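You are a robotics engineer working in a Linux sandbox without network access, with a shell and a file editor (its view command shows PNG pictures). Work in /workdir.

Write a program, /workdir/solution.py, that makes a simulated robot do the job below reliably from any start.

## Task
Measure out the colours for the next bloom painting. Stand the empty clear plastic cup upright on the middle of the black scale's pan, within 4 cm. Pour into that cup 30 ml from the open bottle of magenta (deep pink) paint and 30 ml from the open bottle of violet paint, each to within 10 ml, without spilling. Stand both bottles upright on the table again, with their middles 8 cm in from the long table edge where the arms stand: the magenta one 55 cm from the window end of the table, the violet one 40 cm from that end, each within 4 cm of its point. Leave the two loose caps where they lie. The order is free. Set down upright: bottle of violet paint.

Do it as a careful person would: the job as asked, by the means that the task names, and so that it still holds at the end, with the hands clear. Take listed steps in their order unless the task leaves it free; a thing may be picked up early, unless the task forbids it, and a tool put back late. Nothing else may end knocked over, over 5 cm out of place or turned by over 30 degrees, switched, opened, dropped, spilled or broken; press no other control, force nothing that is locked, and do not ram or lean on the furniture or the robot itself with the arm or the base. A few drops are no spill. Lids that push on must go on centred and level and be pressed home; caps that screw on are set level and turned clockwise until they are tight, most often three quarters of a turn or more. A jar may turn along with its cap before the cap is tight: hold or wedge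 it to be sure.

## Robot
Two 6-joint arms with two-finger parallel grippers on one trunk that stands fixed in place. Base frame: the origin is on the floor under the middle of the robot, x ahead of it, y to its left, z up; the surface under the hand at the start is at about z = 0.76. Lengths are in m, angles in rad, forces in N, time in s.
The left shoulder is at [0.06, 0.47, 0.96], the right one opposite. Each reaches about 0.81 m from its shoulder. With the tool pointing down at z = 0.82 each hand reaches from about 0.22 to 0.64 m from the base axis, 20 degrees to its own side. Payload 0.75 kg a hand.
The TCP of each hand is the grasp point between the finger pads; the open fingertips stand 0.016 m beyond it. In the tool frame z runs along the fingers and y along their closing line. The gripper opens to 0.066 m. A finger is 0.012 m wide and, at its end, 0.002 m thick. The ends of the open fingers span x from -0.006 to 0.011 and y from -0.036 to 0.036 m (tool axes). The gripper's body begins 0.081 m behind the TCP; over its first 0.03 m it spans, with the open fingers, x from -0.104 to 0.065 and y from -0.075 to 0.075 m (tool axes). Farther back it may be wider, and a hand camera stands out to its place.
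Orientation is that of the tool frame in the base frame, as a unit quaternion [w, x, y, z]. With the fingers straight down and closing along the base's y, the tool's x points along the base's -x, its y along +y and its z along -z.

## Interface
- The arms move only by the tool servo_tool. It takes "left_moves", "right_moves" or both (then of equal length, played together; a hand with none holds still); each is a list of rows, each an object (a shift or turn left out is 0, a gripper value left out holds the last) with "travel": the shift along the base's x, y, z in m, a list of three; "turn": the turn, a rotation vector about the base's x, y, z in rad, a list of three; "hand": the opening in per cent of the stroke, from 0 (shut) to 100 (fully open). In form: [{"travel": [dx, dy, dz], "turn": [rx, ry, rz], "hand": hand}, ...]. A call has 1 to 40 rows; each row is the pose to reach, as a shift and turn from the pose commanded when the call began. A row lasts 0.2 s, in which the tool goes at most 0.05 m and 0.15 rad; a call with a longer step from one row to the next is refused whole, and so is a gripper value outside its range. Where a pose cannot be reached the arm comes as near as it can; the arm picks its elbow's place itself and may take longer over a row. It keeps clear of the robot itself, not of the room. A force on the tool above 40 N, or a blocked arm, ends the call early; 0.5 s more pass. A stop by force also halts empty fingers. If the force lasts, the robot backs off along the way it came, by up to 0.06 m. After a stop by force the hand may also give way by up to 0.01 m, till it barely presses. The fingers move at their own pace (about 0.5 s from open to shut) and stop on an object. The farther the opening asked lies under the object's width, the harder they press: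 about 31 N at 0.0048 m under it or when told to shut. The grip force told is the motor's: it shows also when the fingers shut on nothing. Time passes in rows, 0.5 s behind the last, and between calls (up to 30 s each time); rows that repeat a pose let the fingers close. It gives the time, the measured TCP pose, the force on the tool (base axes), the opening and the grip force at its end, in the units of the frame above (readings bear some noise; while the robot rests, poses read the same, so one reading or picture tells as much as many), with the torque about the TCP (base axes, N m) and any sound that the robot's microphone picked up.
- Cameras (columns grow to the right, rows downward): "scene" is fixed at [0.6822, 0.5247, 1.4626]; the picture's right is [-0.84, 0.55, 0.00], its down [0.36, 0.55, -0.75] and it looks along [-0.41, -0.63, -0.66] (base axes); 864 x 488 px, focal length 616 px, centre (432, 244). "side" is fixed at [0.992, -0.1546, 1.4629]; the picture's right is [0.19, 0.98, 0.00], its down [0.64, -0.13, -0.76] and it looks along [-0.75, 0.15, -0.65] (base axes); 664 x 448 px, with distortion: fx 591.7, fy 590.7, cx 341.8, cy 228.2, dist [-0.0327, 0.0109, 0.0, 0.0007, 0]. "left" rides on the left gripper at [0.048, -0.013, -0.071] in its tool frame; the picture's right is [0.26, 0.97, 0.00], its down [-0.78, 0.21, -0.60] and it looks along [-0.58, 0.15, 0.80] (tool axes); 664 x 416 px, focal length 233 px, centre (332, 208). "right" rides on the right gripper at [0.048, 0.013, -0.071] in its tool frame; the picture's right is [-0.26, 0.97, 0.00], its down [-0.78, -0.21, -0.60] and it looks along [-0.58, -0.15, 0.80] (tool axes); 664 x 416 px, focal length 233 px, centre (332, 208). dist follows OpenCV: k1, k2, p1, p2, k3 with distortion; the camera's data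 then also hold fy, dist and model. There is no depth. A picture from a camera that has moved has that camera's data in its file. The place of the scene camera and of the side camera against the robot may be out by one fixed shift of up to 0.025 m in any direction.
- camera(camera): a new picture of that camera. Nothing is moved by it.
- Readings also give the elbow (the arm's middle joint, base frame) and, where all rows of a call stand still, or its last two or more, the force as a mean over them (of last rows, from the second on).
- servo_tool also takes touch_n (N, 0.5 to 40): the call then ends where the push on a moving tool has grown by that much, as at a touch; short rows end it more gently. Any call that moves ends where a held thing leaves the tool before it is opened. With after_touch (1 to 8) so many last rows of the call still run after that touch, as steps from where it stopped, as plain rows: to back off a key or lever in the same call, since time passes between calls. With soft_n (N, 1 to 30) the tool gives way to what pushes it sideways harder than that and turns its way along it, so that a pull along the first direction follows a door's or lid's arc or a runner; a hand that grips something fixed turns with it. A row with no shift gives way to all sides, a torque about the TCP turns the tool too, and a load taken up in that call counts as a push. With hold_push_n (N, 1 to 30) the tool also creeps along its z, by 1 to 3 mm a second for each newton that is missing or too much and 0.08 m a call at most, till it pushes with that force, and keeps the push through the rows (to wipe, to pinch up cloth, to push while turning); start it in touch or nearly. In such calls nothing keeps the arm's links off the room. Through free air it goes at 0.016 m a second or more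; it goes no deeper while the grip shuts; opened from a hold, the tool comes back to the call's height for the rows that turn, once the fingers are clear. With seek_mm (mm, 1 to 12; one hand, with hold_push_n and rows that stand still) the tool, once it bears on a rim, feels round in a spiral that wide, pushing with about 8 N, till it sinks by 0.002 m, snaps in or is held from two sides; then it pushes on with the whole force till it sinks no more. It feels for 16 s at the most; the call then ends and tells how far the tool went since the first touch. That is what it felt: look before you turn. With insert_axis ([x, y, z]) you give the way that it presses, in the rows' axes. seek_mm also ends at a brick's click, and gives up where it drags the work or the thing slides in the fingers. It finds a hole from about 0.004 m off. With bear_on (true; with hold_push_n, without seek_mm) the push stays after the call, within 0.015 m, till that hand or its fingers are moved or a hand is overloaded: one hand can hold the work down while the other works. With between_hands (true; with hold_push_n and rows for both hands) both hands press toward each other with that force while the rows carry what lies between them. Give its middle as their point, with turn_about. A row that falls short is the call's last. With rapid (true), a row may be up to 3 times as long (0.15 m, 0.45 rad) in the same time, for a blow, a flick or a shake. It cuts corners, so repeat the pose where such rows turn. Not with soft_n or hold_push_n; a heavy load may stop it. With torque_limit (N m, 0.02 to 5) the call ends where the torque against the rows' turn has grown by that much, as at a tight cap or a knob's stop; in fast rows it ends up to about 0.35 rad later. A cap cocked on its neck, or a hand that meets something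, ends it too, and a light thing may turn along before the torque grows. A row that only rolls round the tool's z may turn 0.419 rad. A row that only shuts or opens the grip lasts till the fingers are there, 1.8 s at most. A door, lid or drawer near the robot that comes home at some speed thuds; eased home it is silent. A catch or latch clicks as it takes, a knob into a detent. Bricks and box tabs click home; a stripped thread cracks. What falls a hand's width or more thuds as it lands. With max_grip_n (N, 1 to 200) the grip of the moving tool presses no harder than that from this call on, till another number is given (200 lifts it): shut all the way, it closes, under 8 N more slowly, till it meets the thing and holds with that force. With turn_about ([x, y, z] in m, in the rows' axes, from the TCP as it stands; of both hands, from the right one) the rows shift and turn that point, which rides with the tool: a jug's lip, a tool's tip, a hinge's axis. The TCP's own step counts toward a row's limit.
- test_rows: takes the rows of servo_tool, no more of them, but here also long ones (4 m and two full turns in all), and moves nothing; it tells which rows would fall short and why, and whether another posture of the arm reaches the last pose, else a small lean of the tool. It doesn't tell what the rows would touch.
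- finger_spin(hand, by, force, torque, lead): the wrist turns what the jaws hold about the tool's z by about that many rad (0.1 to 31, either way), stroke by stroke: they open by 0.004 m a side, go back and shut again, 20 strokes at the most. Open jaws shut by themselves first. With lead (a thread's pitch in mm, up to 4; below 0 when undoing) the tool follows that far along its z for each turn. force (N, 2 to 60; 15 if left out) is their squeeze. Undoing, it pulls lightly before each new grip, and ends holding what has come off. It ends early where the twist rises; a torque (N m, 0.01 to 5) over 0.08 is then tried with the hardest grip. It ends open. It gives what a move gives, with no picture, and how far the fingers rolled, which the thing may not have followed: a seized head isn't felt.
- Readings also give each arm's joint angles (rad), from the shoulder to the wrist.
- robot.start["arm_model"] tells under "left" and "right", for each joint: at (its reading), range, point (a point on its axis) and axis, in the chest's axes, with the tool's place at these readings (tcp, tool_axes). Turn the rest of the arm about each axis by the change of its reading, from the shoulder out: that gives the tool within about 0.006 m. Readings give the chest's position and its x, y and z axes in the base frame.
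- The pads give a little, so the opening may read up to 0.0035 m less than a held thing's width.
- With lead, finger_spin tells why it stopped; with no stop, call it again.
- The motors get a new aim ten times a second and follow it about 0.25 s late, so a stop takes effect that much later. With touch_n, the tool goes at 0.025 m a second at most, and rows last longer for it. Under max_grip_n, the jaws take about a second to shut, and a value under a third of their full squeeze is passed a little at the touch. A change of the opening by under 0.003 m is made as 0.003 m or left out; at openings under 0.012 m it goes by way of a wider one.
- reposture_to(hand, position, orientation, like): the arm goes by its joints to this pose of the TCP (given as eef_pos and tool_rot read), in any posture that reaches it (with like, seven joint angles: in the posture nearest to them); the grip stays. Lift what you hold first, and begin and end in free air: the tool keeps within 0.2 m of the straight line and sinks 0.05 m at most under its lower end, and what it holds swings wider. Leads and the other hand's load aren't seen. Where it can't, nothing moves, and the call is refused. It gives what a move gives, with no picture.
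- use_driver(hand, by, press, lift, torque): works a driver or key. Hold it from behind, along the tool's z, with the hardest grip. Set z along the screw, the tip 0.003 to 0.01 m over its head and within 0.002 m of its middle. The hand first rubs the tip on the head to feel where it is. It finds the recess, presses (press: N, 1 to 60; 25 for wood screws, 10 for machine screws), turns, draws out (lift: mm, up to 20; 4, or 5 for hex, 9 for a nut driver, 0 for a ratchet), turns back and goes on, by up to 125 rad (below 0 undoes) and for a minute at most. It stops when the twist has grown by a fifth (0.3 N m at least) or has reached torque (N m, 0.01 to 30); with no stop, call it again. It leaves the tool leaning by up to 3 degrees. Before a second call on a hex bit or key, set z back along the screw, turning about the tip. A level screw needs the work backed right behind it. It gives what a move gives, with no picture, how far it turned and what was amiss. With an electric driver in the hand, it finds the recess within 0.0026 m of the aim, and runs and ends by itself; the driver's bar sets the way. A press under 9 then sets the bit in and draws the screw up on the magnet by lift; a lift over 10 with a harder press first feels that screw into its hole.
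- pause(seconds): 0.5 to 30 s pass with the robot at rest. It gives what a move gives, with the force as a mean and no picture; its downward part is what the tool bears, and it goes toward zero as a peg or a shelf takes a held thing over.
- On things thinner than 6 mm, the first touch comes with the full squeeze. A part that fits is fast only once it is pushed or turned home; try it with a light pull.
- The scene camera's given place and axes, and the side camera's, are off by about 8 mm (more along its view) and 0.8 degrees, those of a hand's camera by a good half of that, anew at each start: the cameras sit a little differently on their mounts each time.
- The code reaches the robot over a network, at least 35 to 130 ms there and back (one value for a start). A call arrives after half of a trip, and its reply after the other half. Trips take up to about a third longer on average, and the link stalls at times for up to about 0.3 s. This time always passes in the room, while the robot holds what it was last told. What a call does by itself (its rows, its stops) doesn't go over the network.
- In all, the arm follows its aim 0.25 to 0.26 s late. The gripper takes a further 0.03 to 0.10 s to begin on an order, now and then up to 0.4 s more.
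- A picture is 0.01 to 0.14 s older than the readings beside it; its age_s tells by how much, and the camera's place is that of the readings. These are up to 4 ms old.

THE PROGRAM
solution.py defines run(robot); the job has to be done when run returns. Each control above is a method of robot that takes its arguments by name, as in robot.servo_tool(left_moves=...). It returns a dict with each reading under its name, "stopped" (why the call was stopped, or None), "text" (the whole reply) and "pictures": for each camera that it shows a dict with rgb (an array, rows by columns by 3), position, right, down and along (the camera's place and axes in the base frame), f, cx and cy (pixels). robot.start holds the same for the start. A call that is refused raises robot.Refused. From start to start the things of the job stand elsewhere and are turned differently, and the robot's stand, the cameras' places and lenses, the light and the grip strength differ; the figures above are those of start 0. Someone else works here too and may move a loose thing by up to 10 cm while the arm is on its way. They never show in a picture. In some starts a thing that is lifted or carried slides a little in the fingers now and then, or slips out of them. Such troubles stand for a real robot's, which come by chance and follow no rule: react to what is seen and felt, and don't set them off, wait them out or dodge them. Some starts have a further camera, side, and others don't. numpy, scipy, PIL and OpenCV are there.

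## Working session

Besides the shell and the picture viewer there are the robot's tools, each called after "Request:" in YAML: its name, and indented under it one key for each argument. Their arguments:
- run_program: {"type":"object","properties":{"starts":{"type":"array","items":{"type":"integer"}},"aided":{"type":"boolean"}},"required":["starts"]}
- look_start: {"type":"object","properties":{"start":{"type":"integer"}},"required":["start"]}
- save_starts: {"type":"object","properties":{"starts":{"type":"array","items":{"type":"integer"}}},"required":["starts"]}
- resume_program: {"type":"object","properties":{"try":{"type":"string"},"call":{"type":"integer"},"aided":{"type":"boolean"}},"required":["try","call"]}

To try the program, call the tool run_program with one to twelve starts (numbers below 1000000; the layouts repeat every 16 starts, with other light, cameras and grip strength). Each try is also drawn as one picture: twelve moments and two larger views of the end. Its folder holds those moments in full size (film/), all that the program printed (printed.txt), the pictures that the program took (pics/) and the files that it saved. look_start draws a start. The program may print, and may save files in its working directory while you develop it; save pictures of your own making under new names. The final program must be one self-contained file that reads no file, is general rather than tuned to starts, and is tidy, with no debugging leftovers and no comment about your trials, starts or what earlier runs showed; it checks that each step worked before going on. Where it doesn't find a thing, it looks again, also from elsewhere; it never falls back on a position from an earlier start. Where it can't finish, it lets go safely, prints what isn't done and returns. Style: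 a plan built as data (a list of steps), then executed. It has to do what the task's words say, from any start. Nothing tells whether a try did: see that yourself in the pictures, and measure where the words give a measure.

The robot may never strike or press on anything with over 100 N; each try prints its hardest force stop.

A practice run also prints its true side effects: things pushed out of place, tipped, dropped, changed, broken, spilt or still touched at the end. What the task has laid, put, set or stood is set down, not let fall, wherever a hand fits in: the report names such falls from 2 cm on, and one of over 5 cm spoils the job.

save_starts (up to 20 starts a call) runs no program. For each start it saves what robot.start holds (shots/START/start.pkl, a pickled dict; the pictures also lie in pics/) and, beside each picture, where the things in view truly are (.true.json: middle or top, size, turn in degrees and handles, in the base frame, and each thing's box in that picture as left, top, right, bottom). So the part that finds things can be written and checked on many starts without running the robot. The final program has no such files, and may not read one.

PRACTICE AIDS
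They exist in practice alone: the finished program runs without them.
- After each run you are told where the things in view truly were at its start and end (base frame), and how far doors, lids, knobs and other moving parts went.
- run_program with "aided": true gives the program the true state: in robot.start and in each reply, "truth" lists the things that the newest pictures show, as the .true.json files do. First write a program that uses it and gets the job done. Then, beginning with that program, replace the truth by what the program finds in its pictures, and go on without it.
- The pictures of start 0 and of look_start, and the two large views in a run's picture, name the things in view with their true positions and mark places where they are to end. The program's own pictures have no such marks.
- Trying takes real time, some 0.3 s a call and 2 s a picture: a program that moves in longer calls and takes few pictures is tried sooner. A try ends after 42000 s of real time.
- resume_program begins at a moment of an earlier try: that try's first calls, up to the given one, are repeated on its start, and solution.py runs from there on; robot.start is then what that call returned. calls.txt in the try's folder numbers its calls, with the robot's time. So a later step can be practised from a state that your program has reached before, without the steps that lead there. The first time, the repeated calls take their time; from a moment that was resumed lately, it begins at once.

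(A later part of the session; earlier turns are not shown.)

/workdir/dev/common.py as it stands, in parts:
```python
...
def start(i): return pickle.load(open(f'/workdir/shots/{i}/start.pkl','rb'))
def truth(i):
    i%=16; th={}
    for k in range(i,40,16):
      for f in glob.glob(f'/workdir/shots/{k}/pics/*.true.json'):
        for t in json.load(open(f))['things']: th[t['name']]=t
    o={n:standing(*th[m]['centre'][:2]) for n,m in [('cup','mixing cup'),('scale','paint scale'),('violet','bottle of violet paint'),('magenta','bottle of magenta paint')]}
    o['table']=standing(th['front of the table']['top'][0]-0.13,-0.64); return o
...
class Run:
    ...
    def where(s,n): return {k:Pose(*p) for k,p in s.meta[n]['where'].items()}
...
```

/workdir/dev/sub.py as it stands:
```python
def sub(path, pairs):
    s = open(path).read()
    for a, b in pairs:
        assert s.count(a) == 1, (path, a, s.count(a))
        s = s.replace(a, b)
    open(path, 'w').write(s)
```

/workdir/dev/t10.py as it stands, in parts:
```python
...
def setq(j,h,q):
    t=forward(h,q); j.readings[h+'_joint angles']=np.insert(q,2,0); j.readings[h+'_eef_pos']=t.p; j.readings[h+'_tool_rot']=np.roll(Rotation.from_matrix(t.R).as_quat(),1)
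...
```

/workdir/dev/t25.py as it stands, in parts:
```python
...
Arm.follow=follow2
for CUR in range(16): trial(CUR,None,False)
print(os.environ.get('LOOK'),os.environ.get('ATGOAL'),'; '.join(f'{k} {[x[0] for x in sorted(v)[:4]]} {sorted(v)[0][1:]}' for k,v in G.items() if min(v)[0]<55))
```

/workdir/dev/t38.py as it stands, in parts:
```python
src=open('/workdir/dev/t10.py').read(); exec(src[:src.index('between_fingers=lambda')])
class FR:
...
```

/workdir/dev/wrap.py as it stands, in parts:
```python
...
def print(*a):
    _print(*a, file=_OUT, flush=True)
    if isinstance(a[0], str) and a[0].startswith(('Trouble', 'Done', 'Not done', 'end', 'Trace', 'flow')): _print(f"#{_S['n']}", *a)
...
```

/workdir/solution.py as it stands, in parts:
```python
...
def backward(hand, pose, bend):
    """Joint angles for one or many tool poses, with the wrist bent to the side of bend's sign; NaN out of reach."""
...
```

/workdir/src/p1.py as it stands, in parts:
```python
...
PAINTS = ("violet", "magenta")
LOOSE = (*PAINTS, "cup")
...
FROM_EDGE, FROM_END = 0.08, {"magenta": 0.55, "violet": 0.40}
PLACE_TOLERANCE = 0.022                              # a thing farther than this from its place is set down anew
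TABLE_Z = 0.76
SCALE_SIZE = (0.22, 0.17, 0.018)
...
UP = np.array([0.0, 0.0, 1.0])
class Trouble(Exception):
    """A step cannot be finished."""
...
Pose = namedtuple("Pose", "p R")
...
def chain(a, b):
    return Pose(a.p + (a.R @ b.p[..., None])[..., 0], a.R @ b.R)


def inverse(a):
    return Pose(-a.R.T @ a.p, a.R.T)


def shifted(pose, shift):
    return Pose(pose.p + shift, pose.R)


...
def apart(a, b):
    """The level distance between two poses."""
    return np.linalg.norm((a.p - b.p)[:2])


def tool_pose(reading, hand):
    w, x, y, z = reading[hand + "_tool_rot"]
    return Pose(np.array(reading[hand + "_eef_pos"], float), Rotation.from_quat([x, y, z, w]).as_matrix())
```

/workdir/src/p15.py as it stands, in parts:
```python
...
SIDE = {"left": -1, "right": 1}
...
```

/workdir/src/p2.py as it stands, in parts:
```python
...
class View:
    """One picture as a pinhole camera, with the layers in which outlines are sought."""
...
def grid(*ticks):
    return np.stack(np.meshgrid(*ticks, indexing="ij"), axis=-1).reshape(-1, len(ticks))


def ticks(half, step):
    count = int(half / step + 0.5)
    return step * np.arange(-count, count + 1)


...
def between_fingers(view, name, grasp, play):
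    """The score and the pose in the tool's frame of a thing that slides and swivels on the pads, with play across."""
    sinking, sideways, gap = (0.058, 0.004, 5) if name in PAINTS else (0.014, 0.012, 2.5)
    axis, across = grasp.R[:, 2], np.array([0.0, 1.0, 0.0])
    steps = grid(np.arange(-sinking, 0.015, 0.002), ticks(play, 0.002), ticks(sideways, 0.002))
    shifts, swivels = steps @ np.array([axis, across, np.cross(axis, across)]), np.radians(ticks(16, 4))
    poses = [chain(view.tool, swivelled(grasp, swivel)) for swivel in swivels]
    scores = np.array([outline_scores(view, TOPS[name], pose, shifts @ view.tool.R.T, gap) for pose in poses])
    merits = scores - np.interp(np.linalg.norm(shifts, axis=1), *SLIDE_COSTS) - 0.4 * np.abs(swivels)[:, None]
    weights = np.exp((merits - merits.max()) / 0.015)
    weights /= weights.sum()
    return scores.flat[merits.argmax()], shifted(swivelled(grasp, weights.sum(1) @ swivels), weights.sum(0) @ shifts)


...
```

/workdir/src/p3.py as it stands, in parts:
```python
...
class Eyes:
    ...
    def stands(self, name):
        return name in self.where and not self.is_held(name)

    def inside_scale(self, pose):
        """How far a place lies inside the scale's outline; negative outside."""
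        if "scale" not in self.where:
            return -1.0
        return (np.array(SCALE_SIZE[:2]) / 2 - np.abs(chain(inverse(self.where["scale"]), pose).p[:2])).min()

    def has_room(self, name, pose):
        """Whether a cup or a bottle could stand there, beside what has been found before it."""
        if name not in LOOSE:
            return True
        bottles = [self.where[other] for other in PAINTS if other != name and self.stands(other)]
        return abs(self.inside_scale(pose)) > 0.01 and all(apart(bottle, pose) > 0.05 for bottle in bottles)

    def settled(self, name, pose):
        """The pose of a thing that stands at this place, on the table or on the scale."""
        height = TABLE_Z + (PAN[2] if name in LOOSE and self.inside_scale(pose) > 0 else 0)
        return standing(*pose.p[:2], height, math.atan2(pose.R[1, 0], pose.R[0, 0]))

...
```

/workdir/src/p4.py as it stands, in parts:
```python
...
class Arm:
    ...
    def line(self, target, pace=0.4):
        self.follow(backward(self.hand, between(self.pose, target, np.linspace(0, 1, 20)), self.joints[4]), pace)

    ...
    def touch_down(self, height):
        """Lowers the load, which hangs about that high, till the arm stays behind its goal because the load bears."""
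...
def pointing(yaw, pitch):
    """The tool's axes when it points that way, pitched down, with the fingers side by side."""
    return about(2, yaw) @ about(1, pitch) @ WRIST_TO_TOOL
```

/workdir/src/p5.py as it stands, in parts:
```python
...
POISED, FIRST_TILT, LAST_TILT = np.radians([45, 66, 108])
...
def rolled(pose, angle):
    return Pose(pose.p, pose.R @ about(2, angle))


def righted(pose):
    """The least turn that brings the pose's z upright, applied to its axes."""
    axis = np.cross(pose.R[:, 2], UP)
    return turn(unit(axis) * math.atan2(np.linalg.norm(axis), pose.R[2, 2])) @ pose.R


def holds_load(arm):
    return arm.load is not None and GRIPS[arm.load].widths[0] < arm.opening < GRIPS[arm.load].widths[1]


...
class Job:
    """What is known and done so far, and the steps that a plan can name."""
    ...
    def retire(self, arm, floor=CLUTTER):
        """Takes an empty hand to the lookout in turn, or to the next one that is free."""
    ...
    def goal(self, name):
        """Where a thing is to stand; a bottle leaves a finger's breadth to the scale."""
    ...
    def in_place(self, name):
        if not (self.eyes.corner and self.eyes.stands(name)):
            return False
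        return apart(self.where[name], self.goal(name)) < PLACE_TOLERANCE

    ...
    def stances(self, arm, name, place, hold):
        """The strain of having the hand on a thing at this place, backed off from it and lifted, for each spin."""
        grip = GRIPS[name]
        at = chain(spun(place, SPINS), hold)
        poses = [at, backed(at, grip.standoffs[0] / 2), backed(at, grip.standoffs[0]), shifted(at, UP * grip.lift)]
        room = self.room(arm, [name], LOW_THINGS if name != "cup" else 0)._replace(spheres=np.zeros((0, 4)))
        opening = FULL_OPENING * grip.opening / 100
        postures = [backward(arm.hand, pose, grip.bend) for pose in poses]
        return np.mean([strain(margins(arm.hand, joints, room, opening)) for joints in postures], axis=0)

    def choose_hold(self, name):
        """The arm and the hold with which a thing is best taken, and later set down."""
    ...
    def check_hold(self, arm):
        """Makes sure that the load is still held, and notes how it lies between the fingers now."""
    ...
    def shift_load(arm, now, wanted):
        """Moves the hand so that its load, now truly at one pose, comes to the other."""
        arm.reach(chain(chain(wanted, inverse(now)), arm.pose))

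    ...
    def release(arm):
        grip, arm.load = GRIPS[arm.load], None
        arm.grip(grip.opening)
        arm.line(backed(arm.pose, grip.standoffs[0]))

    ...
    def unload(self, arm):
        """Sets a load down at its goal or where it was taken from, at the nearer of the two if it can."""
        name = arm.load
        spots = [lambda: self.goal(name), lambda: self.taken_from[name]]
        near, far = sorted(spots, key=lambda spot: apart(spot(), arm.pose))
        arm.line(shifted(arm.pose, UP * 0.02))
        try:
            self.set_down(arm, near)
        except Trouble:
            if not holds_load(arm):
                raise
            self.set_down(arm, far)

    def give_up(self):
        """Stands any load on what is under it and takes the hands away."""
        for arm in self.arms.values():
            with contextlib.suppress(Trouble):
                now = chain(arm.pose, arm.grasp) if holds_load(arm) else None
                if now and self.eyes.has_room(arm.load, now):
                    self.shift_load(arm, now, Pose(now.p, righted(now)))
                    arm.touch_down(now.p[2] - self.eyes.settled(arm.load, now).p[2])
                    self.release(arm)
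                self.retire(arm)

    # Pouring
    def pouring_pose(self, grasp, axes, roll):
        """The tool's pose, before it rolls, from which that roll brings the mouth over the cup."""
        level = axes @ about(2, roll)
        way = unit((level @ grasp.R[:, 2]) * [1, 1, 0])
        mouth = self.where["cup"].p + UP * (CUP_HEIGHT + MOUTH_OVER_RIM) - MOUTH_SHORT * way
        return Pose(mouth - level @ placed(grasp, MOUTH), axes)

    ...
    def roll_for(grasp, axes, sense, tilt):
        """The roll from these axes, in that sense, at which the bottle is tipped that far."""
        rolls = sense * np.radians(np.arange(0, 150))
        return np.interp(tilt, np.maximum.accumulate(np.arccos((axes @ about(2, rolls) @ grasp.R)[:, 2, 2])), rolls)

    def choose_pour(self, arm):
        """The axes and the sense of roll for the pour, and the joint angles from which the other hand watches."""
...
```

```bash
cd /workdir && export OMP_NUM_THREADS=1 OPENBLAS_NUM_THREADS=1 && cat dev/sub.py build.sh && head -c 1500 dev/t10.py && time python3 dev/t38.py
```

```text
def sub(path, pairs):
    s = open(path).read()
    for a, b in pairs:
        assert s.count(a) == 1, (path, a, s.count(a))
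        s = s.replace(a, b)
    open(path, 'w').write(s)
#!/bin/bash
cd /workdir
cat src/p1.py src/p15.py src/p2.py src/p3.py src/p4.py src/p5.py | python3 -c "
import sys,re
print(re.sub(r'\n{4,}','\n\n\n',sys.stdin.read()).rstrip())" > solution.py
[ "$1" = dev ] && cat dev/wrap.py >> solution.py
python3 -c "import ast;ast.parse(open('/workdir/solution.py').read())" && wc -l solution.py
# offline planner test with a perfect kinematic robot
exec(open('/workdir/dev/common.py').read())
def setq(j,h,q):
    t=forward(h,q); j.readings[h+'_joint angles']=np.insert(q,2,0); j.readings[h+'_eef_pos']=t.p; j.readings[h+'_tool_rot']=np.roll(Rotation.from_matrix(t.R).as_quat(),1)
def follow(self,path,pace=1,opening=None):
    if not np.isfinite(path).all() or np.abs(np.diff(path,axis=0)).max()>1: raise Trouble('follow')
    setq(J,self.hand,path[-1]); self.goal=path[-1]
    if opening is not None: J.readings[self.hand+'_opening']=opening*.00066
Arm.follow=follow; Arm.reposture=lambda s,q:setq(J,s.hand,q)
def grip(s,o,f=0): J.readings[s.hand+'_opening']=o*.00066 if o else (.003 if s.load=='cup' else .05)
Arm.grip=grip
Arm.touch_down=lambda s,h:s.line(shifted(s.pose,-UP*h))
between_fingers=lambda v,n,g,p:(1,g)
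class FR:
    def __init__(s,i): s.start=start(i)
def trial(i,seed=None,verbose=True):
    global J
    J=Job(FR(i)); T=truth(i); J.where.update({k:v for k,v in T.items() if k!='table'}); J.eyes.corner=T['table']; log=[]
    log.append('')
    if seed is not None:
        r=np.random.default_rng(seed)
        for _ in range(999):
            n=r.choice(['cup','violet','magenta']); a=r.uniform(0,6.3); p=shifted(T[n],r.uniform(.04,.1)*np.array([np.cos(a),np.sin(a),0]))
            if p.p[0]>T['table'].p[0]+.03 and J.eyes.inside_scale(p)<-.04 and all(np.linalg.norm(p.p-T[m].p)>.075 for m in('cup','violet','magenta') if m!=n): break
        J.where[n]=p; log.append(f'movright pitch 26.0 [0.   0.   0.07]
mount [-6.232 -2.344 10.033]
72 0.62 hold [-1. -2. 70.] pitch 27 goal 0.0 from 0.0
72 0.63 hold [-3. -2. 70.] pitch 28 goal 0.0 from 0.0
75 0.56 hold [-1. -2. 71.] pitch 28 goal 0.0 from 0.0
77 0.57 hold [-1. -2. 69.] pitch 28 goal 0.0 from 0.0
82 0.52 hold [-3. -2. 60.] pitch 28 goal 0.2 from 0.2
85 0.47 hold [-3. -2. 61.] pitch 28 goal 0.2 from 0.2
90 0.6 hold [-2. -4. 56.] pitch 20 goal 25.8 from 25.8
real	0m1.277s
user	0m1.140s
sys	0m0.128s
```

```bash
cd /workdir && export OMP_NUM_THREADS=1 OPENBLAS_NUM_THREADS=1 && cat > dev/t39.py <<'EOF'
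src=open('/workdir/dev/t10.py').read(); exec(src[:src.index('between_fingers=lambda')])
class FR:
    def __init__(s,i): s.start=start(i)
for st in (12,3):
  J=Job(FR(st)); T=truth(st); J.where.update({k:v for k,v in T.items() if k!='table'}); J.eyes.corner=T['table']; J.where['cup']=J.goal('cup')
  for a in J.arms.values(): J.retire(a)
  arm,hold=J.choose_hold('violet'); arm.load='violet'
  for low in (0.02,0.0,-0.01):
    LOW_THINGS=low; print('start',st,'floor',low)
    for p in (-2,2,6,10,14,18,22,26,34,42,50,58,66):
        print(' ',p,[round(J.stances(arm,'violet',J.goal('violet'),Pose(np.array([0,0,z]),pointing(0,math.radians(p)))).min()) for z in (.05,.056,.062,.07,.08,.09,.11)])
  LOW_THINGS=.02
EOF
python3 dev/t39.py; cat src/p15.py | sed -n 1,94p
```

```text
start 12 floor 0.02
  -2 [92, 88, 85, 81, 78, 77, 1]
  2 [86, 83, 80, 78, 77, 1, 0]
  6 [81, 79, 78, 76, 26, 0, 0]
  10 [79, 77, 51, 26, 0, 0, 0]
  14 [52, 51, 26, 25, 0, 0, 0]
  18 [27, 26, 25, 0, 0, 0, 0]
  22 [26, 26, 0, 0, 0, 0, 0]
  26 [1, 0, 0, 0, 0, 0, 0]
  34 [1, 0, 0, 0, 0, 0, 0]
  42 [0, 0, 0, 0, 0, 0, 0]
  50 [0, 0, 0, 0, 0, 0, 0]
  58 [0, 0, 0, 0, 0, 0, 0]
  66 [0, 0, 0, 0, 0, 0, 0]
start 12 floor 0.0
  -2 [81, 79, 78, 77, 1, 1, 0]
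  2 [78, 77, 76, 1, 1, 0, 0]
  6 [76, 51, 26, 0, 0, 0, 0]
  10 [26, 26, 0, 0, 0, 0, 0]
  14 [25, 0, 0, 0, 0, 0, 0]
  18 [0, 0, 0, 0, 0, 0, 0]
  22 [0, 0, 0, 0, 0, 0, 0]
  26 [0, 0, 0, 0, 0, 0, 0]
  34 [0, 0, 0, 0, 0, 0, 0]
  42 [0, 0, 0, 0, 0, 0, 0]
  50 [0, 0, 0, 0, 0, 0, 0]
  58 [0, 0, 0, 0, 0, 0, 0]
  66 [0, 0, 0, 0, 0, 0, 0]
start 12 floor -0.01
  -2 [79, 77, 77, 1, 1, 1, 0]
  2 [77, 51, 1, 1, 0, 0, 0]
  6 [26, 1, 0, 0, 0, 0, 0]
  10 [0, 0, 0, 0, 0, 0, 0]
  14 [0, 0, 0, 0, 0, 0, 0]
  18 [0, 0, 0, 0, 0, 0, 0]
  22 [0, 0, 0, 0, 0, 0, 0]
  26 [0, 0, 0, 0, 0, 0, 0]
  34 [0, 0, 0, 0, 0, 0, 0]
  42 [0, 0, 0, 0, 0, 0, 0]
  50 [0, 0, 0, 0, 0, 0, 0]
  58 [0, 0, 0, 0, 0, 0, 0]
  66 [0, 0, 0, 0, 0, 0, 0]
start 3 floor 0.02
  -2 [92, 88, 85, 81, 78, 77, 1]
  2 [86, 83, 80, 78, 77, 1, 0]
  6 [81, 79, 78, 76, 26, 0, 0]
  10 [79, 77, 51, 26, 0, 0, 0]
  14 [52, 51, 26, 25, 0, 0, 0]
  18 [27, 26, 25, 0, 0, 0, 0]
  22 [26, 26, 0, 0, 0, 0, 0]
  26 [1, 0, 0, 0, 0, 0, 0]
  34 [1, 0, 0, 0, 0, 0, 0]
  42 [0, 0, 0, 0, 0, 0, 0]
  50 [0, 0, 0, 0, 0, 0, 0]
  58 [0, 0, 0, 0, 0, 0, 0]
  66 [0, 0, 0, 0, 0, 0, 0]
start 3 floor 0.0
  -2 [81, 79, 78, 77, 1, 1, 0]
  2 [78, 77, 76, 1, 1, 0, 0]
  6 [76, 51, 26, 0, 0, 0, 0]
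  10 [26, 26, 0, 0, 0, 0, 0]
  14 [25, 0, 0, 0, 0, 0, 0]
  18 [0, 0, 0, 0, 0, 0, 0]
  22 [0, 0, 0, 0, 0, 0, 0]
  26 [0, 0, 0, 0, 0, 0, 0]
  34 [0, 0, 0, 0, 0, 0, 0]
  42 [0, 0, 0, 0, 0, 0, 0]
  50 [0, 0, 0, 0, 0, 0, 0]
  58 [0, 0, 0, 0, 0, 0, 0]
  66 [0, 0, 0, 0, 0, 0, 0]
start 3 floor -0.01
  -2 [79, 77, 77, 1, 1, 1, 0]
  2 [77, 51, 1, 1, 0, 0, 0]
  6 [26, 1, 0, 0, 0, 0, 0]
  10 [0, 0, 0, 0, 0, 0, 0]
  14 [0, 0, 0, 0, 0, 0, 0]
  18 [0, 0, 0, 0, 0, 0, 0]
  22 [0, 0, 0, 0, 0, 0, 0]
  26 [0, 0, 0, 0, 0, 0, 0]
  34 [0, 0, 0, 0, 0, 0, 0]
  42 [0, 0, 0, 0, 0, 0, 0]
  50 [0, 0, 0, 0, 0, 0, 0]
  58 [0, 0, 0, 0, 0, 0, 0]
  66 [0, 0, 0, 0, 0, 0, 0]


# -------------------------------------------------------- the robot's build

SIDE = {"left": -1, "right": 1}
UPPER_ARM, FOREARM, HAND = math.hypot(0.3, 0.06), 0.3, 0.2
UPPER_ARM_SLANT = math.atan2(0.3, 0.06)
WRIST_TO_TOOL = np.array([[0, 0, 1.0], [0, 1, 0], [-1, 0, 0]])
JOINT_LOW = np.array([-3.05, -1.815, 0.035, -3.05, -1.83, -3.05])
JOINT_HIGH = np.array([3.05, 1.222, 3.107, 3.05, 2.0, 3.05])
FULL_OPENING = 0.066
PLATFORM_TOP, PLATFORM_FRONT = 0.833, 0.18           # the plate that the arms are bolted to
ROBOT_POSTS = np.array([[0.06, 0.47, 0.075, 1], [0.06, -0.47, 0.075, 1], [0, 0, 0.03, 2]])      # x, y, radius, top

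# In the tool frame; y is counted from the finger's pad. Spheres are x, y, z and radius.
FINGER_HULL = np.array([[0.010, -0.001, 0.018], [-0.003, -0.001, 0.018], [0.010, 0.002, 0.018], [0.017, 0.034, -0.028],
                        [0.019, 0.036, -0.040], [0.012, 0.045, -0.066], [-0.02, 0.045, -0.075], [-0.03, -0.002, -0.06]])
FINGER_SPHERES = np.array([[0.003, 0.004, 0.008, 0.009], [0, 0.008, -0.012, 0.013], [0, 0.017, -0.035, 0.02],
                           [0, 0.018, -0.062, 0.024]])
BODY_SPHERES = np.array([[0, 0.052, -0.096, 0.025], [0, -0.052, -0.096, 0.025], [0, 0, -0.1, 0.035],
                         [0.047, 0, -0.085, 0.02], [-0.078, 0, -0.1, 0.032], [-0.045, 0, -0.125, 0.028],
                         [0, 0, -0.145, 0.038], [0, 0, -0.2, 0.042]])


def shoulder(hand):
    return np.array([0.06, -0.47 * SIDE[hand], 0.96])


def skeleton(hand, joints):
    """The elbow, the wrist and the tool's pose for one or many sets of joint angles."""
    q, side = np.moveaxis(joints, -1, 0), SIDE[hand]
    heading = about(2, side * q[0])
    forearm = heading @ about(1, q[1] + q[2] - math.pi / 2)
    elbow = shoulder(hand) + UPPER_ARM * (heading @ about(1, q[1] - UPPER_ARM_SLANT))[..., 0]
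    wrist = elbow + FOREARM * forearm[..., 0]
    R = forearm @ about(0, side * q[3]) @ about(1, q[4]) @ about(0, side * q[5]) @ WRIST_TO_TOOL
    return elbow, wrist, Pose(wrist + HAND * R[..., 2], R)


def forward(hand, joints):
    return skeleton(hand, joints)[2]


def backward(hand, pose, bend):
    """Joint angles for one or many tool poses, with the wrist bent to the side of bend's sign; NaN out of reach."""
    side, bend = SIDE[hand], np.sign(bend)
    x, y, z = np.moveaxis(pose.p - HAND * pose.R[..., 2] - shoulder(hand), -1, 0)
    heading, out = np.arctan2(y, x), np.hypot(x, y)
    span = np.hypot(out, z)
    with np.errstate(invalid="ignore"):
        upper = np.arctan2(z, out) + np.arccos((UPPER_ARM ** 2 + span ** 2 - FOREARM ** 2) / (2 * UPPER_ARM * span))
    lower = np.arctan2(z - UPPER_ARM * np.sin(upper), out - UPPER_ARM * np.cos(upper))
    M = about(1, lower) @ about(2, -heading) @ pose.R @ WRIST_TO_TOOL.T
    lift = UPPER_ARM_SLANT - upper
    return np.stack([side * heading, lift, math.pi / 2 - lower - lift,
                     side * np.arctan2(bend * M[..., 1, 0], -bend * M[..., 2, 0]),
                     bend * np.arccos(np.clip(M[..., 0, 0], -1, 1)),
                     side * np.arctan2(bend * M[..., 0, 1], bend * M[..., 0, 2])], axis=-1)


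def both_fingers(points, opening):
    """A finger's points or spheres, for either finger at this opening."""
    pair = [points.copy(), points.copy()]
    for finger, side in zip(pair, (-1, 1)):
        finger[:, 1] = side * (points[:, 1] + opening / 2)
    return pair


def moved_spheres(pose, spheres):
    centres = pose.p[..., None, :] + spheres[:, :3] @ np.swapaxes(pose.R, -1, -2)
    return np.concatenate([centres, np.broadcast_to(spheres[:, 3:], centres.shape[:-1] + (1,))], axis=-1)


def link_spheres(start, end, radii):
    share = np.linspace(0, 1, len(radii), endpoint=False)[:, None]
    centres = start[..., None, :] + share * (end - start)[..., None, :]
    return np.concatenate([centres, np.broadcast_to(np.array(radii)[:, None], centres.shape[:-1] + (1,))], axis=-1)


def arm_spheres(hand, joints, opening):
    """Spheres that wrap the forearm and the hand, the fingers first."""
    elbow, wrist, tool = skeleton(hand, joints)
    on_hand = np.vstack(both_fingers(FINGER_SPHERES, opening) + [BODY_SPHERES])
    forearm = link_spheres(elbow, wrist, [0.055, 0.04, 0.035, 0.04, 0.04, 0.038])
    return np.concatenate([moved_spheres(tool, on_hand), forearm], axis=-2)


def whole_arm_spheres(hand, joints, opening):
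    upper = link_spheres(shoulder(hand), skeleton(hand, joints)[0], [0.07, 0.04, 0.035, 0.035, 0.035, 0.04])
    return np.vstack([arm_spheres(hand, joints, opening), upper])


def joints_of(reading, hand):
    return np.delete(np.array(reading[hand + "_joint angles"], float), 2)
```

```bash
cd /workdir && export OMP_NUM_THREADS=1 OPENBLAS_NUM_THREADS=1 && python3 - <<'EOF'
exec(open('dev/sub.py').read())
sub('src/p2.py',[('''    sinking, sideways, gap = (0.058, 0.004, 5) if name in PAINTS else (0.014, 0.012, 2.5)
''','''    sinking, rising, sideways, gap = (0.058, play, 0.004, 5) if name in PAINTS else (0.014, 0.014, 0.012, 2.5)
'''),('np.arange(-sinking, 0.015, 0.002)','np.arange(-sinking, rising + 0.001, 0.002)')])
sub('src/p5.py',[('''        room = self.room(arm, [name], LOW_THINGS if name != "cup" else 0)._replace(spheres=np.zeros((0, 4)))
''','''        floor = LOW_THINGS if name in PAINTS and not arm.load else 0        # a hold once taken has to do
        room = self.room(arm, [name], floor)._replace(spheres=np.zeros((0, 4)))
'''),
('''        arm.line(shifted(arm.pose, UP * 0.02))
        try:
''','''        arm.line(shifted(arm.pose, UP * 0.02))
        self.check_hold(arm)
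        try:
'''),
('''        """Stands any load on what is under it and takes the hands away."""
        for arm in self.arms.values():
            with contextlib.suppress(Trouble):
                now = chain(arm.pose, arm.grasp) if holds_load(arm) else None
                if now and self.eyes.has_room(arm.load, now):
                    self.shift_load(arm, now, Pose(now.p, righted(now)))
                    arm.touch_down(now.p[2] - self.eyes.settled(arm.load, now).p[2])
                    self.release(arm)
                self.retire(arm)
''','''        """Stands any load on the nearest free place under it and takes the hands away."""
        for arm in self.arms.values():
            with contextlib.suppress(Trouble):
                if holds_load(arm):
                    now = chain(arm.pose, arm.grasp)
                    spot = self.free_place(arm.load, now)
                    self.shift_load(arm, now, Pose(np.append(spot.p[:2], now.p[2]), righted(now)))
                    arm.touch_down(now.p[2] - spot.p[2])
                    self.release(arm)
                self.retire(arm)

    def free_place(self, name, pose):
        """The nearest place at which a load stands clear of the other things and of any edge."""
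        standers = [self.where[other] for other in LOOSE if self.eyes.stands(other)]
        for shift in sorted(grid(ticks(0.2, 0.01), ticks(0.2, 0.01), [0]), key=np.linalg.norm):
            place = self.eyes.settled(name, shifted(pose, shift))
            edges = abs(self.eyes.inside_scale(place)), chain(inverse(self.eyes.corner), place).p[0]
            if min(edges) > 0.035 and all(apart(stander, place) > 0.08 for stander in standers):
                return place
        raise Trouble(f"there is no free place for the {name}")
''')])
EOF
awk 'length>120' src/*.py; ./build.sh; python3 dev/t38.py; sed -n 1,200p dev/fault.py; cat dev/common.py | head -30
```

```text
1570 solution.py
right pitch 26.0 [0.   0.   0.07]
mount [-6.232 -2.344 10.033]
72 0.62 hold [-1. -2. 70.] pitch 27 goal 0.0 from 0.0
72 0.63 hold [-3. -2. 70.] pitch 28 goal 0.0 from 0.0
75 0.56 hold [-1. -2. 71.] pitch 28 goal 0.0 from 0.0
77 0.57 hold [-1. -1. 71.] pitch 28 goal 0.0 from 0.0
82 0.41 hold [-3. -1. 67.] pitch 28 goal 0.0 from 0.0
85 0.43 hold [-3. -1. 67.] pitch 28 goal 0.0 from 0.0
90 0.38 hold [-1.  0. 70.] pitch 27 goal 0.0 from 0.0

_F = {}
def _once(key, n=1):
    _F[key] = _F.get(key, 0) + 1
    return _F[key] == n
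_ei = Eyes.__init__
def _init(s, robot, arms):
    _ei(s, robot, arms); s.fixed = ['scene']
Eyes.__init__ = _init
_sa = Eyes.seen_ahead
Eyes.seen_ahead = lambda s, a, n, x: None if n == 'violet' and _once('sa', 3) else _sa(s, a, n, x)
_bf2 = between_fingers
def between_fingers(v, n, g, play):
    sc, p = _bf2(v, n, g, play)
    return (0 if n in ('cup', 'magenta') and _once('bf' + n) else sc), p
_gg = Gauge.grams
def _grams(s):
    g = _gg(s)
    if g > 55 and _once('g'): raise Trouble('forced: cannot read the scale any more')
    return g
Gauge.grams = _grams
import pickle,json,glob,sys,time,os
sys.path.insert(0,'/workdir/dev')
for f in sorted(glob.glob('/workdir/src/p*.py')): exec(compile(open(f).read(),f,'exec'))
from mont import mont
np.set_printoptions(suppress=True,linewidth=200,precision=3)
def start(i): return pickle.load(open(f'/workdir/shots/{i}/start.pkl','rb'))
def truth(i):
    i%=16; th={}
    for k in range(i,40,16):
      for f in glob.glob(f'/workdir/shots/{k}/pics/*.true.json'):
        for t in json.load(open(f))['things']: th[t['name']]=t
    o={n:standing(*th[m]['centre'][:2]) for n,m in [('cup','mixing cup'),('scale','paint scale'),('violet','bottle of violet paint'),('magenta','bottle of magenta paint')]}
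    o['table']=standing(th['front of the table']['top'][0]-0.13,-0.64); return o
def pic(path):
    d=json.load(open(path.replace('.png','.json'))); d['rgb']=cv2.imread(path)[:,:,::-1].copy(); return d
def draw(view,sightings,k=3,crop=True,pad=15,shapes={}):
    im=cv2.resize(view.rgb[:,:,::-1],None,fx=k,fy=k,interpolation=cv2.INTER_CUBIC); allp=[]
    for s in sightings:
        for o in outlines(view,shapes.get(s.name) or SHAPES[s.name],s.pose):
            for u in view.project(placed(s.pose,o.points)):
                if abs(u).max()<3000: cv2.circle(im,tuple(((u+.5)*k).astype(int)),1,(0,255,0),-1); allp.append(u)
        for u in s.pixels: cv2.circle(im,tuple(((u+.5)*k).astype(int)),1,(0,0,255),-1)
    if crop and allp:
        a=np.clip(np.min(allp,0)-pad,0,view.size-20);b=np.clip(np.max(allp,0)+pad,20,view.size); c=(a+b)/2; h=(b-a).max()/2
        im=cv2.getRectSubPix(im,(int(2*h*k),int(2*h*k)),tuple(c*k))
    return im
class Run:
    def __init__(s,k):
        s.dir=glob.glob('/workdir/runs/%03d_start%s'%(int(k.split(':')[0]),k.split(':')[1]))[0]; s.log=pickle.load(open(s.dir+'/log.pkl','rb'))
        cams=[l[0] for l in s.log if l[1]=='camera']; fs=sorted(glob.glob(s.dir+'/pics/*.png'),key=lambda f:int(os.path.basename(f).split('_')[0]))
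```

```bash
cd /workdir && export OMP_NUM_THREADS=1 OPENBLAS_NUM_THREADS=1 && ls runs/035_start400/pics | sed -n 160,200p | grep png | tr '\n' ' '; python3 dev/t35.py 35:400 0.352 0.07 0.384 0.079 085 086 087 090 091 092; cat runs/035_start400/printed.txt; grep -n "" runs/035_start400/calls.txt | sed -n 190,260p | cut -c1-120
```

```text
151_side.png 152_left.png 154_right.png 157_right.png 158_scene.png 159_side.png 160_left.png 162_right.png 163_scene.png 164_side.png 165_left.png 166_left.png 168_left.png 170_left.png 172_left.png 174_left.png 176_left.png 178_left.png 181_left.png 183_left.png 185_left.png 085 scene scale 0.5 [(0.46, [0.0, 13.0], 6), (0.32, [-1.0, 1.0], -7)] true 0.36
086 side scale 0.34 [(0.62, [28.0, 36.0], 1), (0.61, [33.0, 26.0], -85), (0.33, [-1.0, -5.0], 7)] true 0.3
087 left scale 0.67 [(0.84, [2.0, 4.0], -15), (0.69, [2.0, 3.0], -2), (0.69, [2.0, 3.0], -2)] true 0.7
090 scene scale 0.47 [(0.55, [-3.0, -4.0], 17), (0.55, [-0.0, -2.0], 19)] true 0.46
091 side scale 0.28 [(0.63, [43.0, 29.0], 1), (0.5, [10.0, 22.0], -48), (0.4, [4.0, 5.0], 5)] true 0.41
092 left scale 0.61 [(0.88, [2.0, 5.0], -13), (0.71, [2.0, 3.0], -1), (0.7, [2.0, 3.0], -2)] true 0.67
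Trouble: cannot see the bottle over the cup on the pan.
Done: 33 g of violet, 35 g of magenta in the cup.
190:190 171.1 s camera
191:191 171.2 s camera
192:192 171.3 s camera
193:193 171.4 s camera
194:194 171.5 s camera
195:195 171.7 s camera
196:196 171.8 s camera
197:197 171.9 s camera
198:198 172.0 s camera
199:199 172.1 s camera
200:200 172.2 s camera
201:201 172.4 s camera
202:202 172.5 s camera
203:203 172.6 s camera
204:204 172.7 s camera
205:205 172.8 s camera
206:206 172.9 s camera
207:207 173.1 s camera
208:208 173.2 s camera
209:209 173.3 s camera
210:210 173.4 s camera
211:211 173.5 s camera
212:212 173.7 s camera
213:213 173.8 s camera
214:214 173.9 s camera
215:215 174.0 s camera
216:216 174.8 s servo_tool
217:217 174.9 s camera
218:218 175.0 s camera
219:219 175.2 s camera
220:220 175.3 s camera
221:221 175.4 s camera
222:222 175.5 s camera
223:223 175.6 s camera
224:224 175.8 s camera
225:225 175.9 s camera
226:226 176.0 s camera
227:227 176.1 s camera
228:228 176.2 s camera
229:229 176.3 s camera
230:230 176.4 s camera
231:231 176.6 s camera
232:232 176.7 s camera
233:233 176.8 s camera
234:234 176.9 s camera
235:235 177.0 s camera
236:236 177.2 s camera
237:237 177.3 s camera
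238:238 177.4 s camera
239:239 177.5 s camera
240:240 177.6 s camera
241:241 177.8 s camera
242:242 177.9 s camera
243:243 178.0 s camera
244:244 178.1 s camera
245:245 178.2 s camera
246:246 178.3 s camera
247:247 178.5 s camera
248:248 178.6 s camera
249:249 178.7 s camera
250:250 178.8 s camera
251:251 178.9 s camera
252:252 179.1 s camera
253:253 179.2 s camera
254:254 179.3 s camera
255:255 180.3 s servo_tool
256:256 180.4 s camera
257:257 180.5 s camera
258:258 181.3 s servo_tool
259:259 182.4 s pause
260:260 182.6 s camera
```

```bash
cd /workdir && python3 - <<'EOF'
import cv2,glob,numpy as np
D='runs/035_start400/pics/'
print(sorted(f.split('/')[-1] for f in glob.glob(D+'0[7-9]*.png')+glob.glob(D+'10*.png')))
ims=[cv2.resize(cv2.imread(glob.glob(D+n+'_*.png')[0]),(640,400)) for n in ('089','090','091','092')]
cv2.imwrite('dev/m2.png',np.vstack([np.hstack(ims[:2]),np.hstack(ims[2:])]))
EOF
```

```text
['072_right.png', '074_right.png', '076_right.png', '077_scene.png', '078_side.png', '079_left.png', '082_right.png', '084_right.png', '085_scene.png', '086_side.png', '087_left.png', '089_right.png', '090_scene.png', '091_side.png', '092_left.png', '098_scene.png', '099_side.png', '100_left.png', '104_right.png', '105_scene.png', '106_side.png', '107_left.png', '109_right.png']
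```

View /workdir/dev/m2.png

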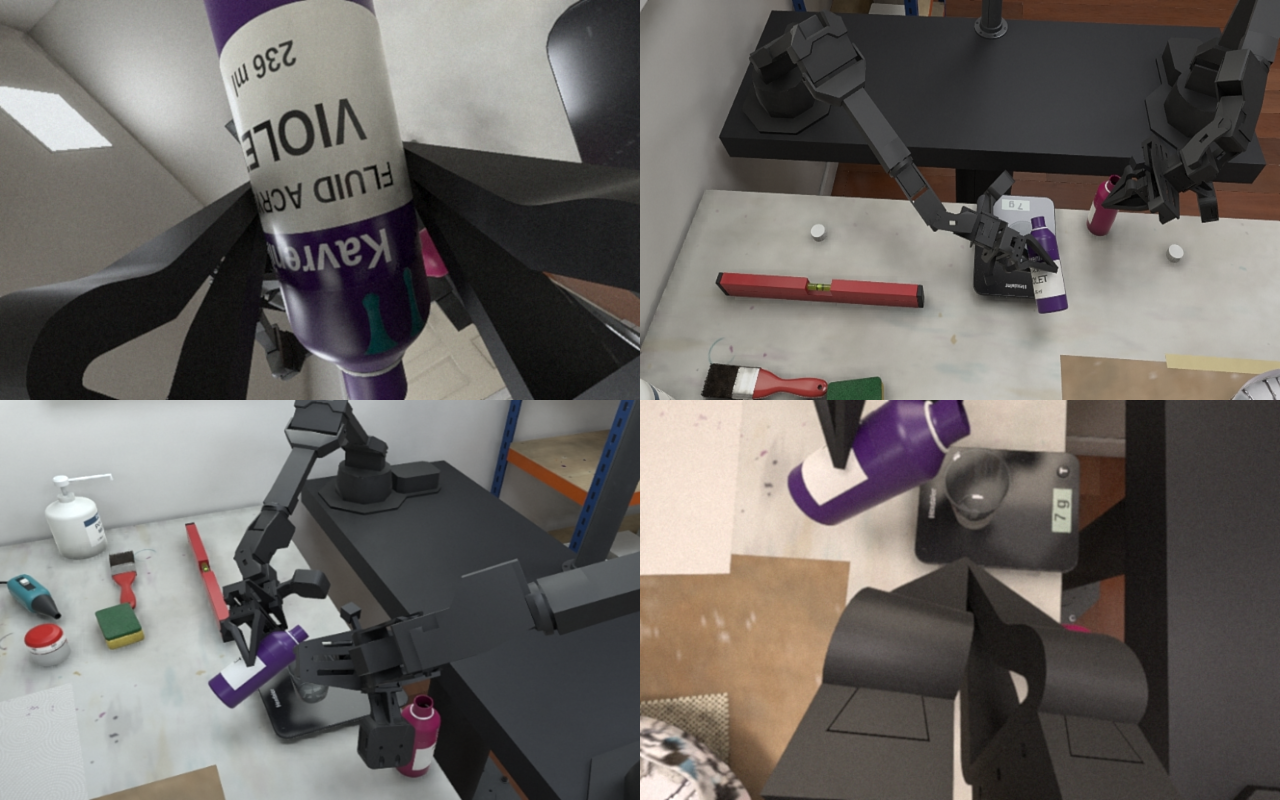

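```bash
cd /workdir && export OMP_NUM_THREADS=1 OPENBLAS_NUM_THREADS=1 && python3 dev/t35.py 35:415 0.41 0.038 0.437 0.039 266 267 268; python3 - <<'EOF'
import cv2,glob,numpy as np
D='runs/035_start415/pics/'
print(sorted(f.split('/')[-1] for f in glob.glob(D+'2[5-8]*.png')))
ims=[cv2.resize(cv2.imread(glob.glob(D+n+'_*.png')[0]),(640,400)) for n in ('265','266','267','268')]
cv2.imwrite('dev/m2.png',np.vstack([np.hstack(ims[:2]),np.hstack(ims[2:])]))
EOF
```

```text
266 scene scale 0.69 [(0.47, [4.0, -2.0], -9), (0.47, [13.0, -6.0], 12)] true 0.46
267 side scale 0.59 [(0.43, [7.0, 8.0], -8), (0.4, [-2.0, -0.0], -5)] true 0.35
268 right scale 0.75 [(0.63, [-0.0, 3.0], -1), (0.63, [-0.0, 3.0], -1), (0.42, [37.0, 35.0], 36)] true 0.61
['251_left.png', '253_left.png', '255_left.png', '257_left.png', '258_scene.png', '259_side.png', '260_right.png', '262_left.png', '265_left.png', '266_scene.png', '267_side.png', '268_right.png', '272_scene.png', '273_side.png', '274_right.png', '277_left.png', '278_scene.png', '279_side.png', '280_right.png', '282_left.png', '283_scene.png', '284_side.png', '285_right.png']
```

View /workdir/dev/m2.png

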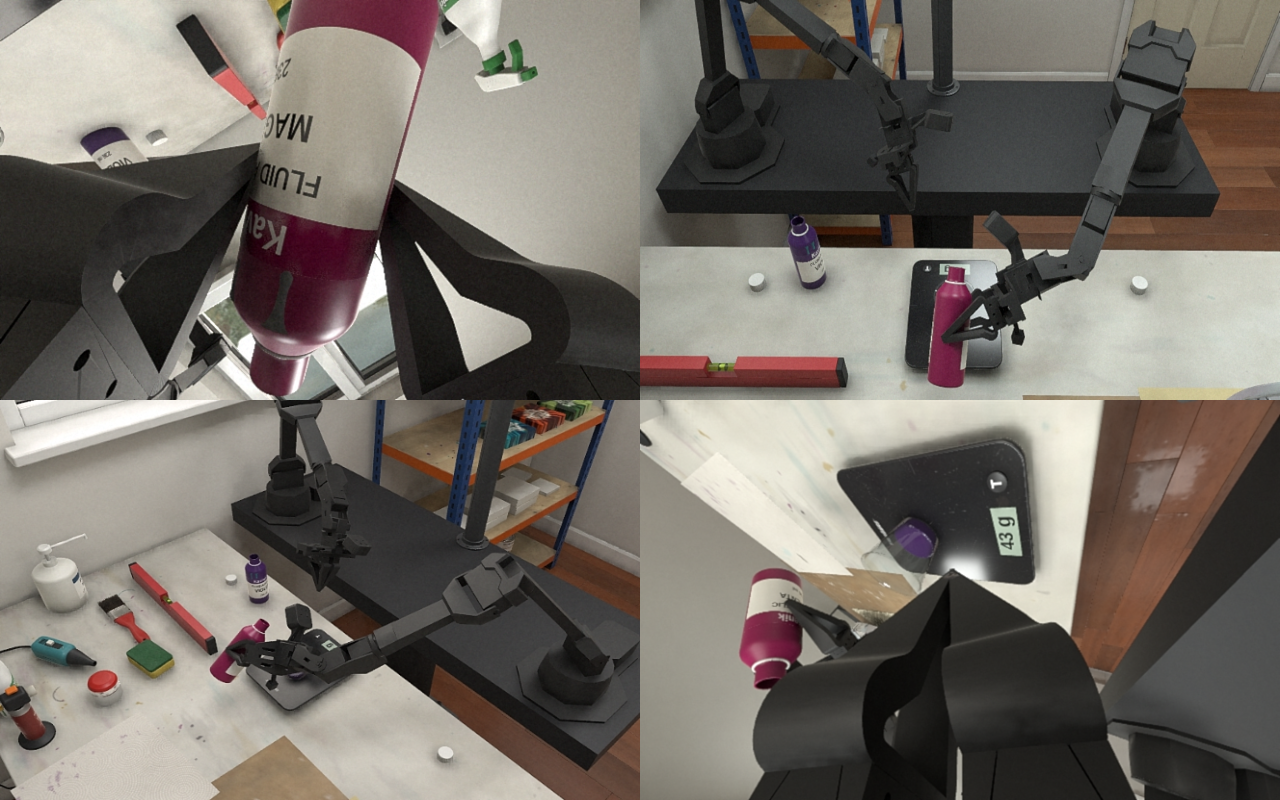

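```bash
cd /workdir && export OMP_NUM_THREADS=1 OPENBLAS_NUM_THREADS=1 && python3 - <<'EOF'
exec(open('dev/sub.py').read())
sub('src/p1.py',[('''PLACE_TOLERANCE = 0.022                              # a thing farther than this from its place is set down anew
''','''TOLERANCES = {"cup": 0.028, "magenta": 0.022, "violet": 0.022}      # farther from its place, a thing is set down anew
''')])
sub('src/p5.py',[('< PLACE_TOLERANCE','< TOLERANCES[name]')])
EOF
grep -n PLACE_TOL src/*.py; awk 'length>120' src/*.py; ./build.sh; md5sum solution.py; cp solution.py dev/solution_036.py
cat > dev/t40.py <<'EOF'
src=open('/workdir/dev/t10.py').read(); exec(src[:src.index('between_fingers=lambda')])
class FR:
    def __init__(s,i): s.start=start(i)
for st in (12,3,6):
  J=Job(FR(st)); T=truth(st); J.where.update({k:v for k,v in T.items() if k!='table'}); J.eyes.corner=T['table']; J.where['cup']=J.goal('cup')
  for a in J.arms.values(): J.retire(a)
  arm,hold=J.choose_hold('violet')
  setq(J,arm.hand,backward(arm.hand,shifted(chain(J.where['violet'],hold),UP*.09),-1)); arm.load='violet'; arm.grasp=inverse(hold); J.readings[arm.hand+'_opening']=.05
  axes,sense,watch=J.choose_pour(arm)
  pose=J.pouring_pose(arm.grasp,axes,J.roll_for(arm.grasp,axes,sense,math.pi/2)); pose=rolled(pose,J.roll_for(arm.grasp,axes,sense,POISED))
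  setq(J,arm.hand,backward(arm.hand,shifted(pose,UP*.03),-1))
  now=chain(arm.pose,arm.grasp); t=time.time(); sp=J.free_place('violet',now)
  print(st,'foot',now.p,'spot',sp.p,'scale',T['scale'].p,round(time.time()-t,2))
  J.give_up(); print(' load',arm.load,arm.pose.p)
EOF
python3 dev/t40.py
```

```text
1570 solution.py
56a807188df76f4029a185e7c0ed19ce  solution.pyTraceback (most recent call last):
  File "/workdir/dev/t40.py", line 9, in <module>
    axes,sense,watch=J.choose_pour(arm)
                     ~~~~~~~~~~~~~^^^^^
  File "/workdir/src/p5.py", line 366, in choose_pour
    watch = self.choose_watch(arm, joints) if cost < 25 else None
            ~~~~~~~~~~~~~~~~~^^^^^^^^^^^^^
  File "/workdir/src/p5.py", line 387, in choose_watch
    mount = self.eyes.camera_in_tool(arm.hand)
  File "/workdir/src/p3.py", line 50, in camera_in_tool
    return shifted(self.mount[hand], np.median(self.mount_errors[hand] or [np.zeros(3)], axis=0))
                   ~~~~~~~~~~^^^^^^
KeyError: 'left'
```

Request:
run_program:
  starts: [412]

```text
start 412: the program ran to its end; ended at 236 s after 386 calls; force stops 0; side effects: none; picture: runs/036_start412/film.png
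truly, at the start (base frame, m): mixing cup middle [0.484, 0.293, 0.796], turned 99.0 degrees; paint scale pan top [0.463, 0.07, 0.778], turned -90.0 degrees; bottle of magenta paint middle [0.379, 0.228, 0.834], turned -146.0 degrees; front of the table top [0.39, -0.17, 0.76], turned -90.0 degrees; bottle of violet paint middle [0.443, -0.103, 0.834], turned 66.0 degrees; paint scale middle [0.445, 0.07, 0.769], turned -90.0 degrees; paint scale tare button middle [0.359, 0.015, 0.779], slid to -0.0 (shut 0.0, open 0.002); lid middle [0.35, 0.4, 0.769], turned -90.0 degrees; lid middle [0.35, -0.35, 0.769], turned -90.0 degrees
truly, at the end (base frame, m): mixing cup middle [0.458, 0.082, 0.814], turned 79.0 degrees; paint scale pan top [0.463, 0.07, 0.778], turned -90.0 degrees; bottle of magenta paint middle [0.337, -0.101, 0.834], turned -170.0 degrees; front of the table top [0.39, -0.17, 0.76], turned -90.0 degrees; bottle of violet paint middle [0.334, -0.242, 0.834], turned 74.0 degrees; lid middle [0.35, -0.35, 0.769], turned -90.0 degrees; lid middle [0.35, 0.4, 0.769], turned -90.0 degrees; paint scale tare button middle [0.359, 0.015, 0.779], slid to -0.0 (shut 0.0, open 0.002); paint scale middle [0.445, 0.07, 0.769], turned -90.0 degrees; spirit level middle [0.57, -0.31, 0.786], turned -90.0 degrees
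truly, parts that move: paint scale tare button slides from 0 (shut) to 2 (open) mm: -0 at the start, -0 to -0 on the way, -0 at the end; paint tray turns from 0 (shut) to 360 (open) degrees: 0 at the start, 0 to 0 on the way, 0 at the end; dial turns from 0 (shut) to 355 (open) degrees: 0 at the start, 0 to 0 on the way, 0 at the end; medium pump slides from 0 (shut) to 13 (open) mm: -0 at the start, -0 to -0 on the way, -0 at the end; gas knob of the torch turns from 0 (shut) to 90 (open) degrees: 0 at the start, 0 to 0 on the way, 0 at the end; igniter of the torch slides from 0 (shut) to 4 (open) mm: -0 at the start, -0 to -0 on the way, -0 at the end
Done: 35 g of violet, 34 g of magenta in the cup.
```

```bash
cd /workdir && export OMP_NUM_THREADS=1 OPENBLAS_NUM_THREADS=1 && python3 - <<'EOF'
s=open('dev/t40.py').read()
s=s.replace("  for a in J.arms.values(): J.retire(a)\n","  for h in SIDE: J.eyes.mount[h]=chain(inverse(tool_pose(J.robot.start,h)),View(h,J.robot.start['pictures'][h]).pose)\n  for a in J.arms.values(): J.retire(a)\n").replace("(12,3,6)","range(16)")
open('dev/t40.py','w').write(s)
EOF
python3 dev/t40.py
```

```text
0 foot [0.497 0.109 0.885] spot [0.497 0.109 0.76 ] scale [0.352 0.07  0.76 ] 0.0
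 load violet [0.449 0.098 0.934]
1 foot [0.559 0.131 0.885] spot [0.559 0.131 0.76 ] scale [0.41  0.109 0.76 ] 0.0
 load violet [0.51  0.127 0.934]
2 foot [0.534 0.109 0.885] spot [0.534 0.109 0.76 ] scale [0.389 0.07  0.76 ] 0.0
 load violet [0.486 0.098 0.934]
3 foot [0.559 0.125 0.885] spot [0.559 0.125 0.76 ] scale [0.41  0.103 0.76 ] 0.0
 load violet [0.51  0.121 0.934]
4 foot [0.454 0.125 0.885] spot [0.464 0.125 0.76 ] scale [0.315 0.07  0.76 ] 0.0
 load violet [0.408 0.109 0.934]
5 foot [0.599 0.075 0.885] spot [0.599 0.075 0.76 ] scale [0.448 0.07  0.76 ] 0.0
 load violet [0.55  0.077 0.934]
6 foot [0.559 0.123 0.885] spot [0.559 0.123 0.76 ] scale [0.41  0.101 0.76 ] 0.0
 load violet [0.51  0.119 0.934]
7 foot [0.539 0.054 0.885] spot [0.559 0.054 0.76 ] scale [0.41  0.127 0.76 ] 0.0
 load None [ 0.28 -0.21  1.1 ]
8 foot [0.539 0.04  0.885] spot [0.559 0.04  0.76 ] scale [0.41  0.113 0.76 ] 0.0
 load None [ 0.28 -0.21  1.1 ]
9 foot [0.559 0.132 0.885] spot [0.559 0.132 0.76 ] scale [0.41 0.11 0.76] 0.0
 load violet [0.51  0.128 0.934]
10 foot [0.559 0.128 0.885] spot [0.559 0.128 0.76 ] scale [0.41  0.106 0.76 ] 0.0
 load violet [0.51  0.124 0.934]
11 foot [0.539 0.041 0.885] spot [0.559 0.041 0.76 ] scale [0.41  0.114 0.76 ] 0.0
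 load None [ 0.28 -0.21  1.1 ]
12 foot [0.596 0.075 0.885] spot [0.596 0.075 0.76 ] scale [0.445 0.07  0.76 ] 0.0
 load violet [0.547 0.077 0.934]
13 foot [0.513 0.109 0.885] spot [0.513 0.109 0.76 ] scale [0.368 0.07  0.76 ] 0.0
 load violet [0.465 0.098 0.934]
14 foot [0.559 0.125 0.885] spot [0.559 0.125 0.76 ] scale [0.41  0.103 0.76 ] 0.0
 load violet [0.51  0.121 0.934]
15 foot [0.559 0.06  0.885] spot [0.559 0.06  0.76 ] scale [0.41  0.038 0.76 ] 0.0
 load violet [0.51  0.056 0.934]
```

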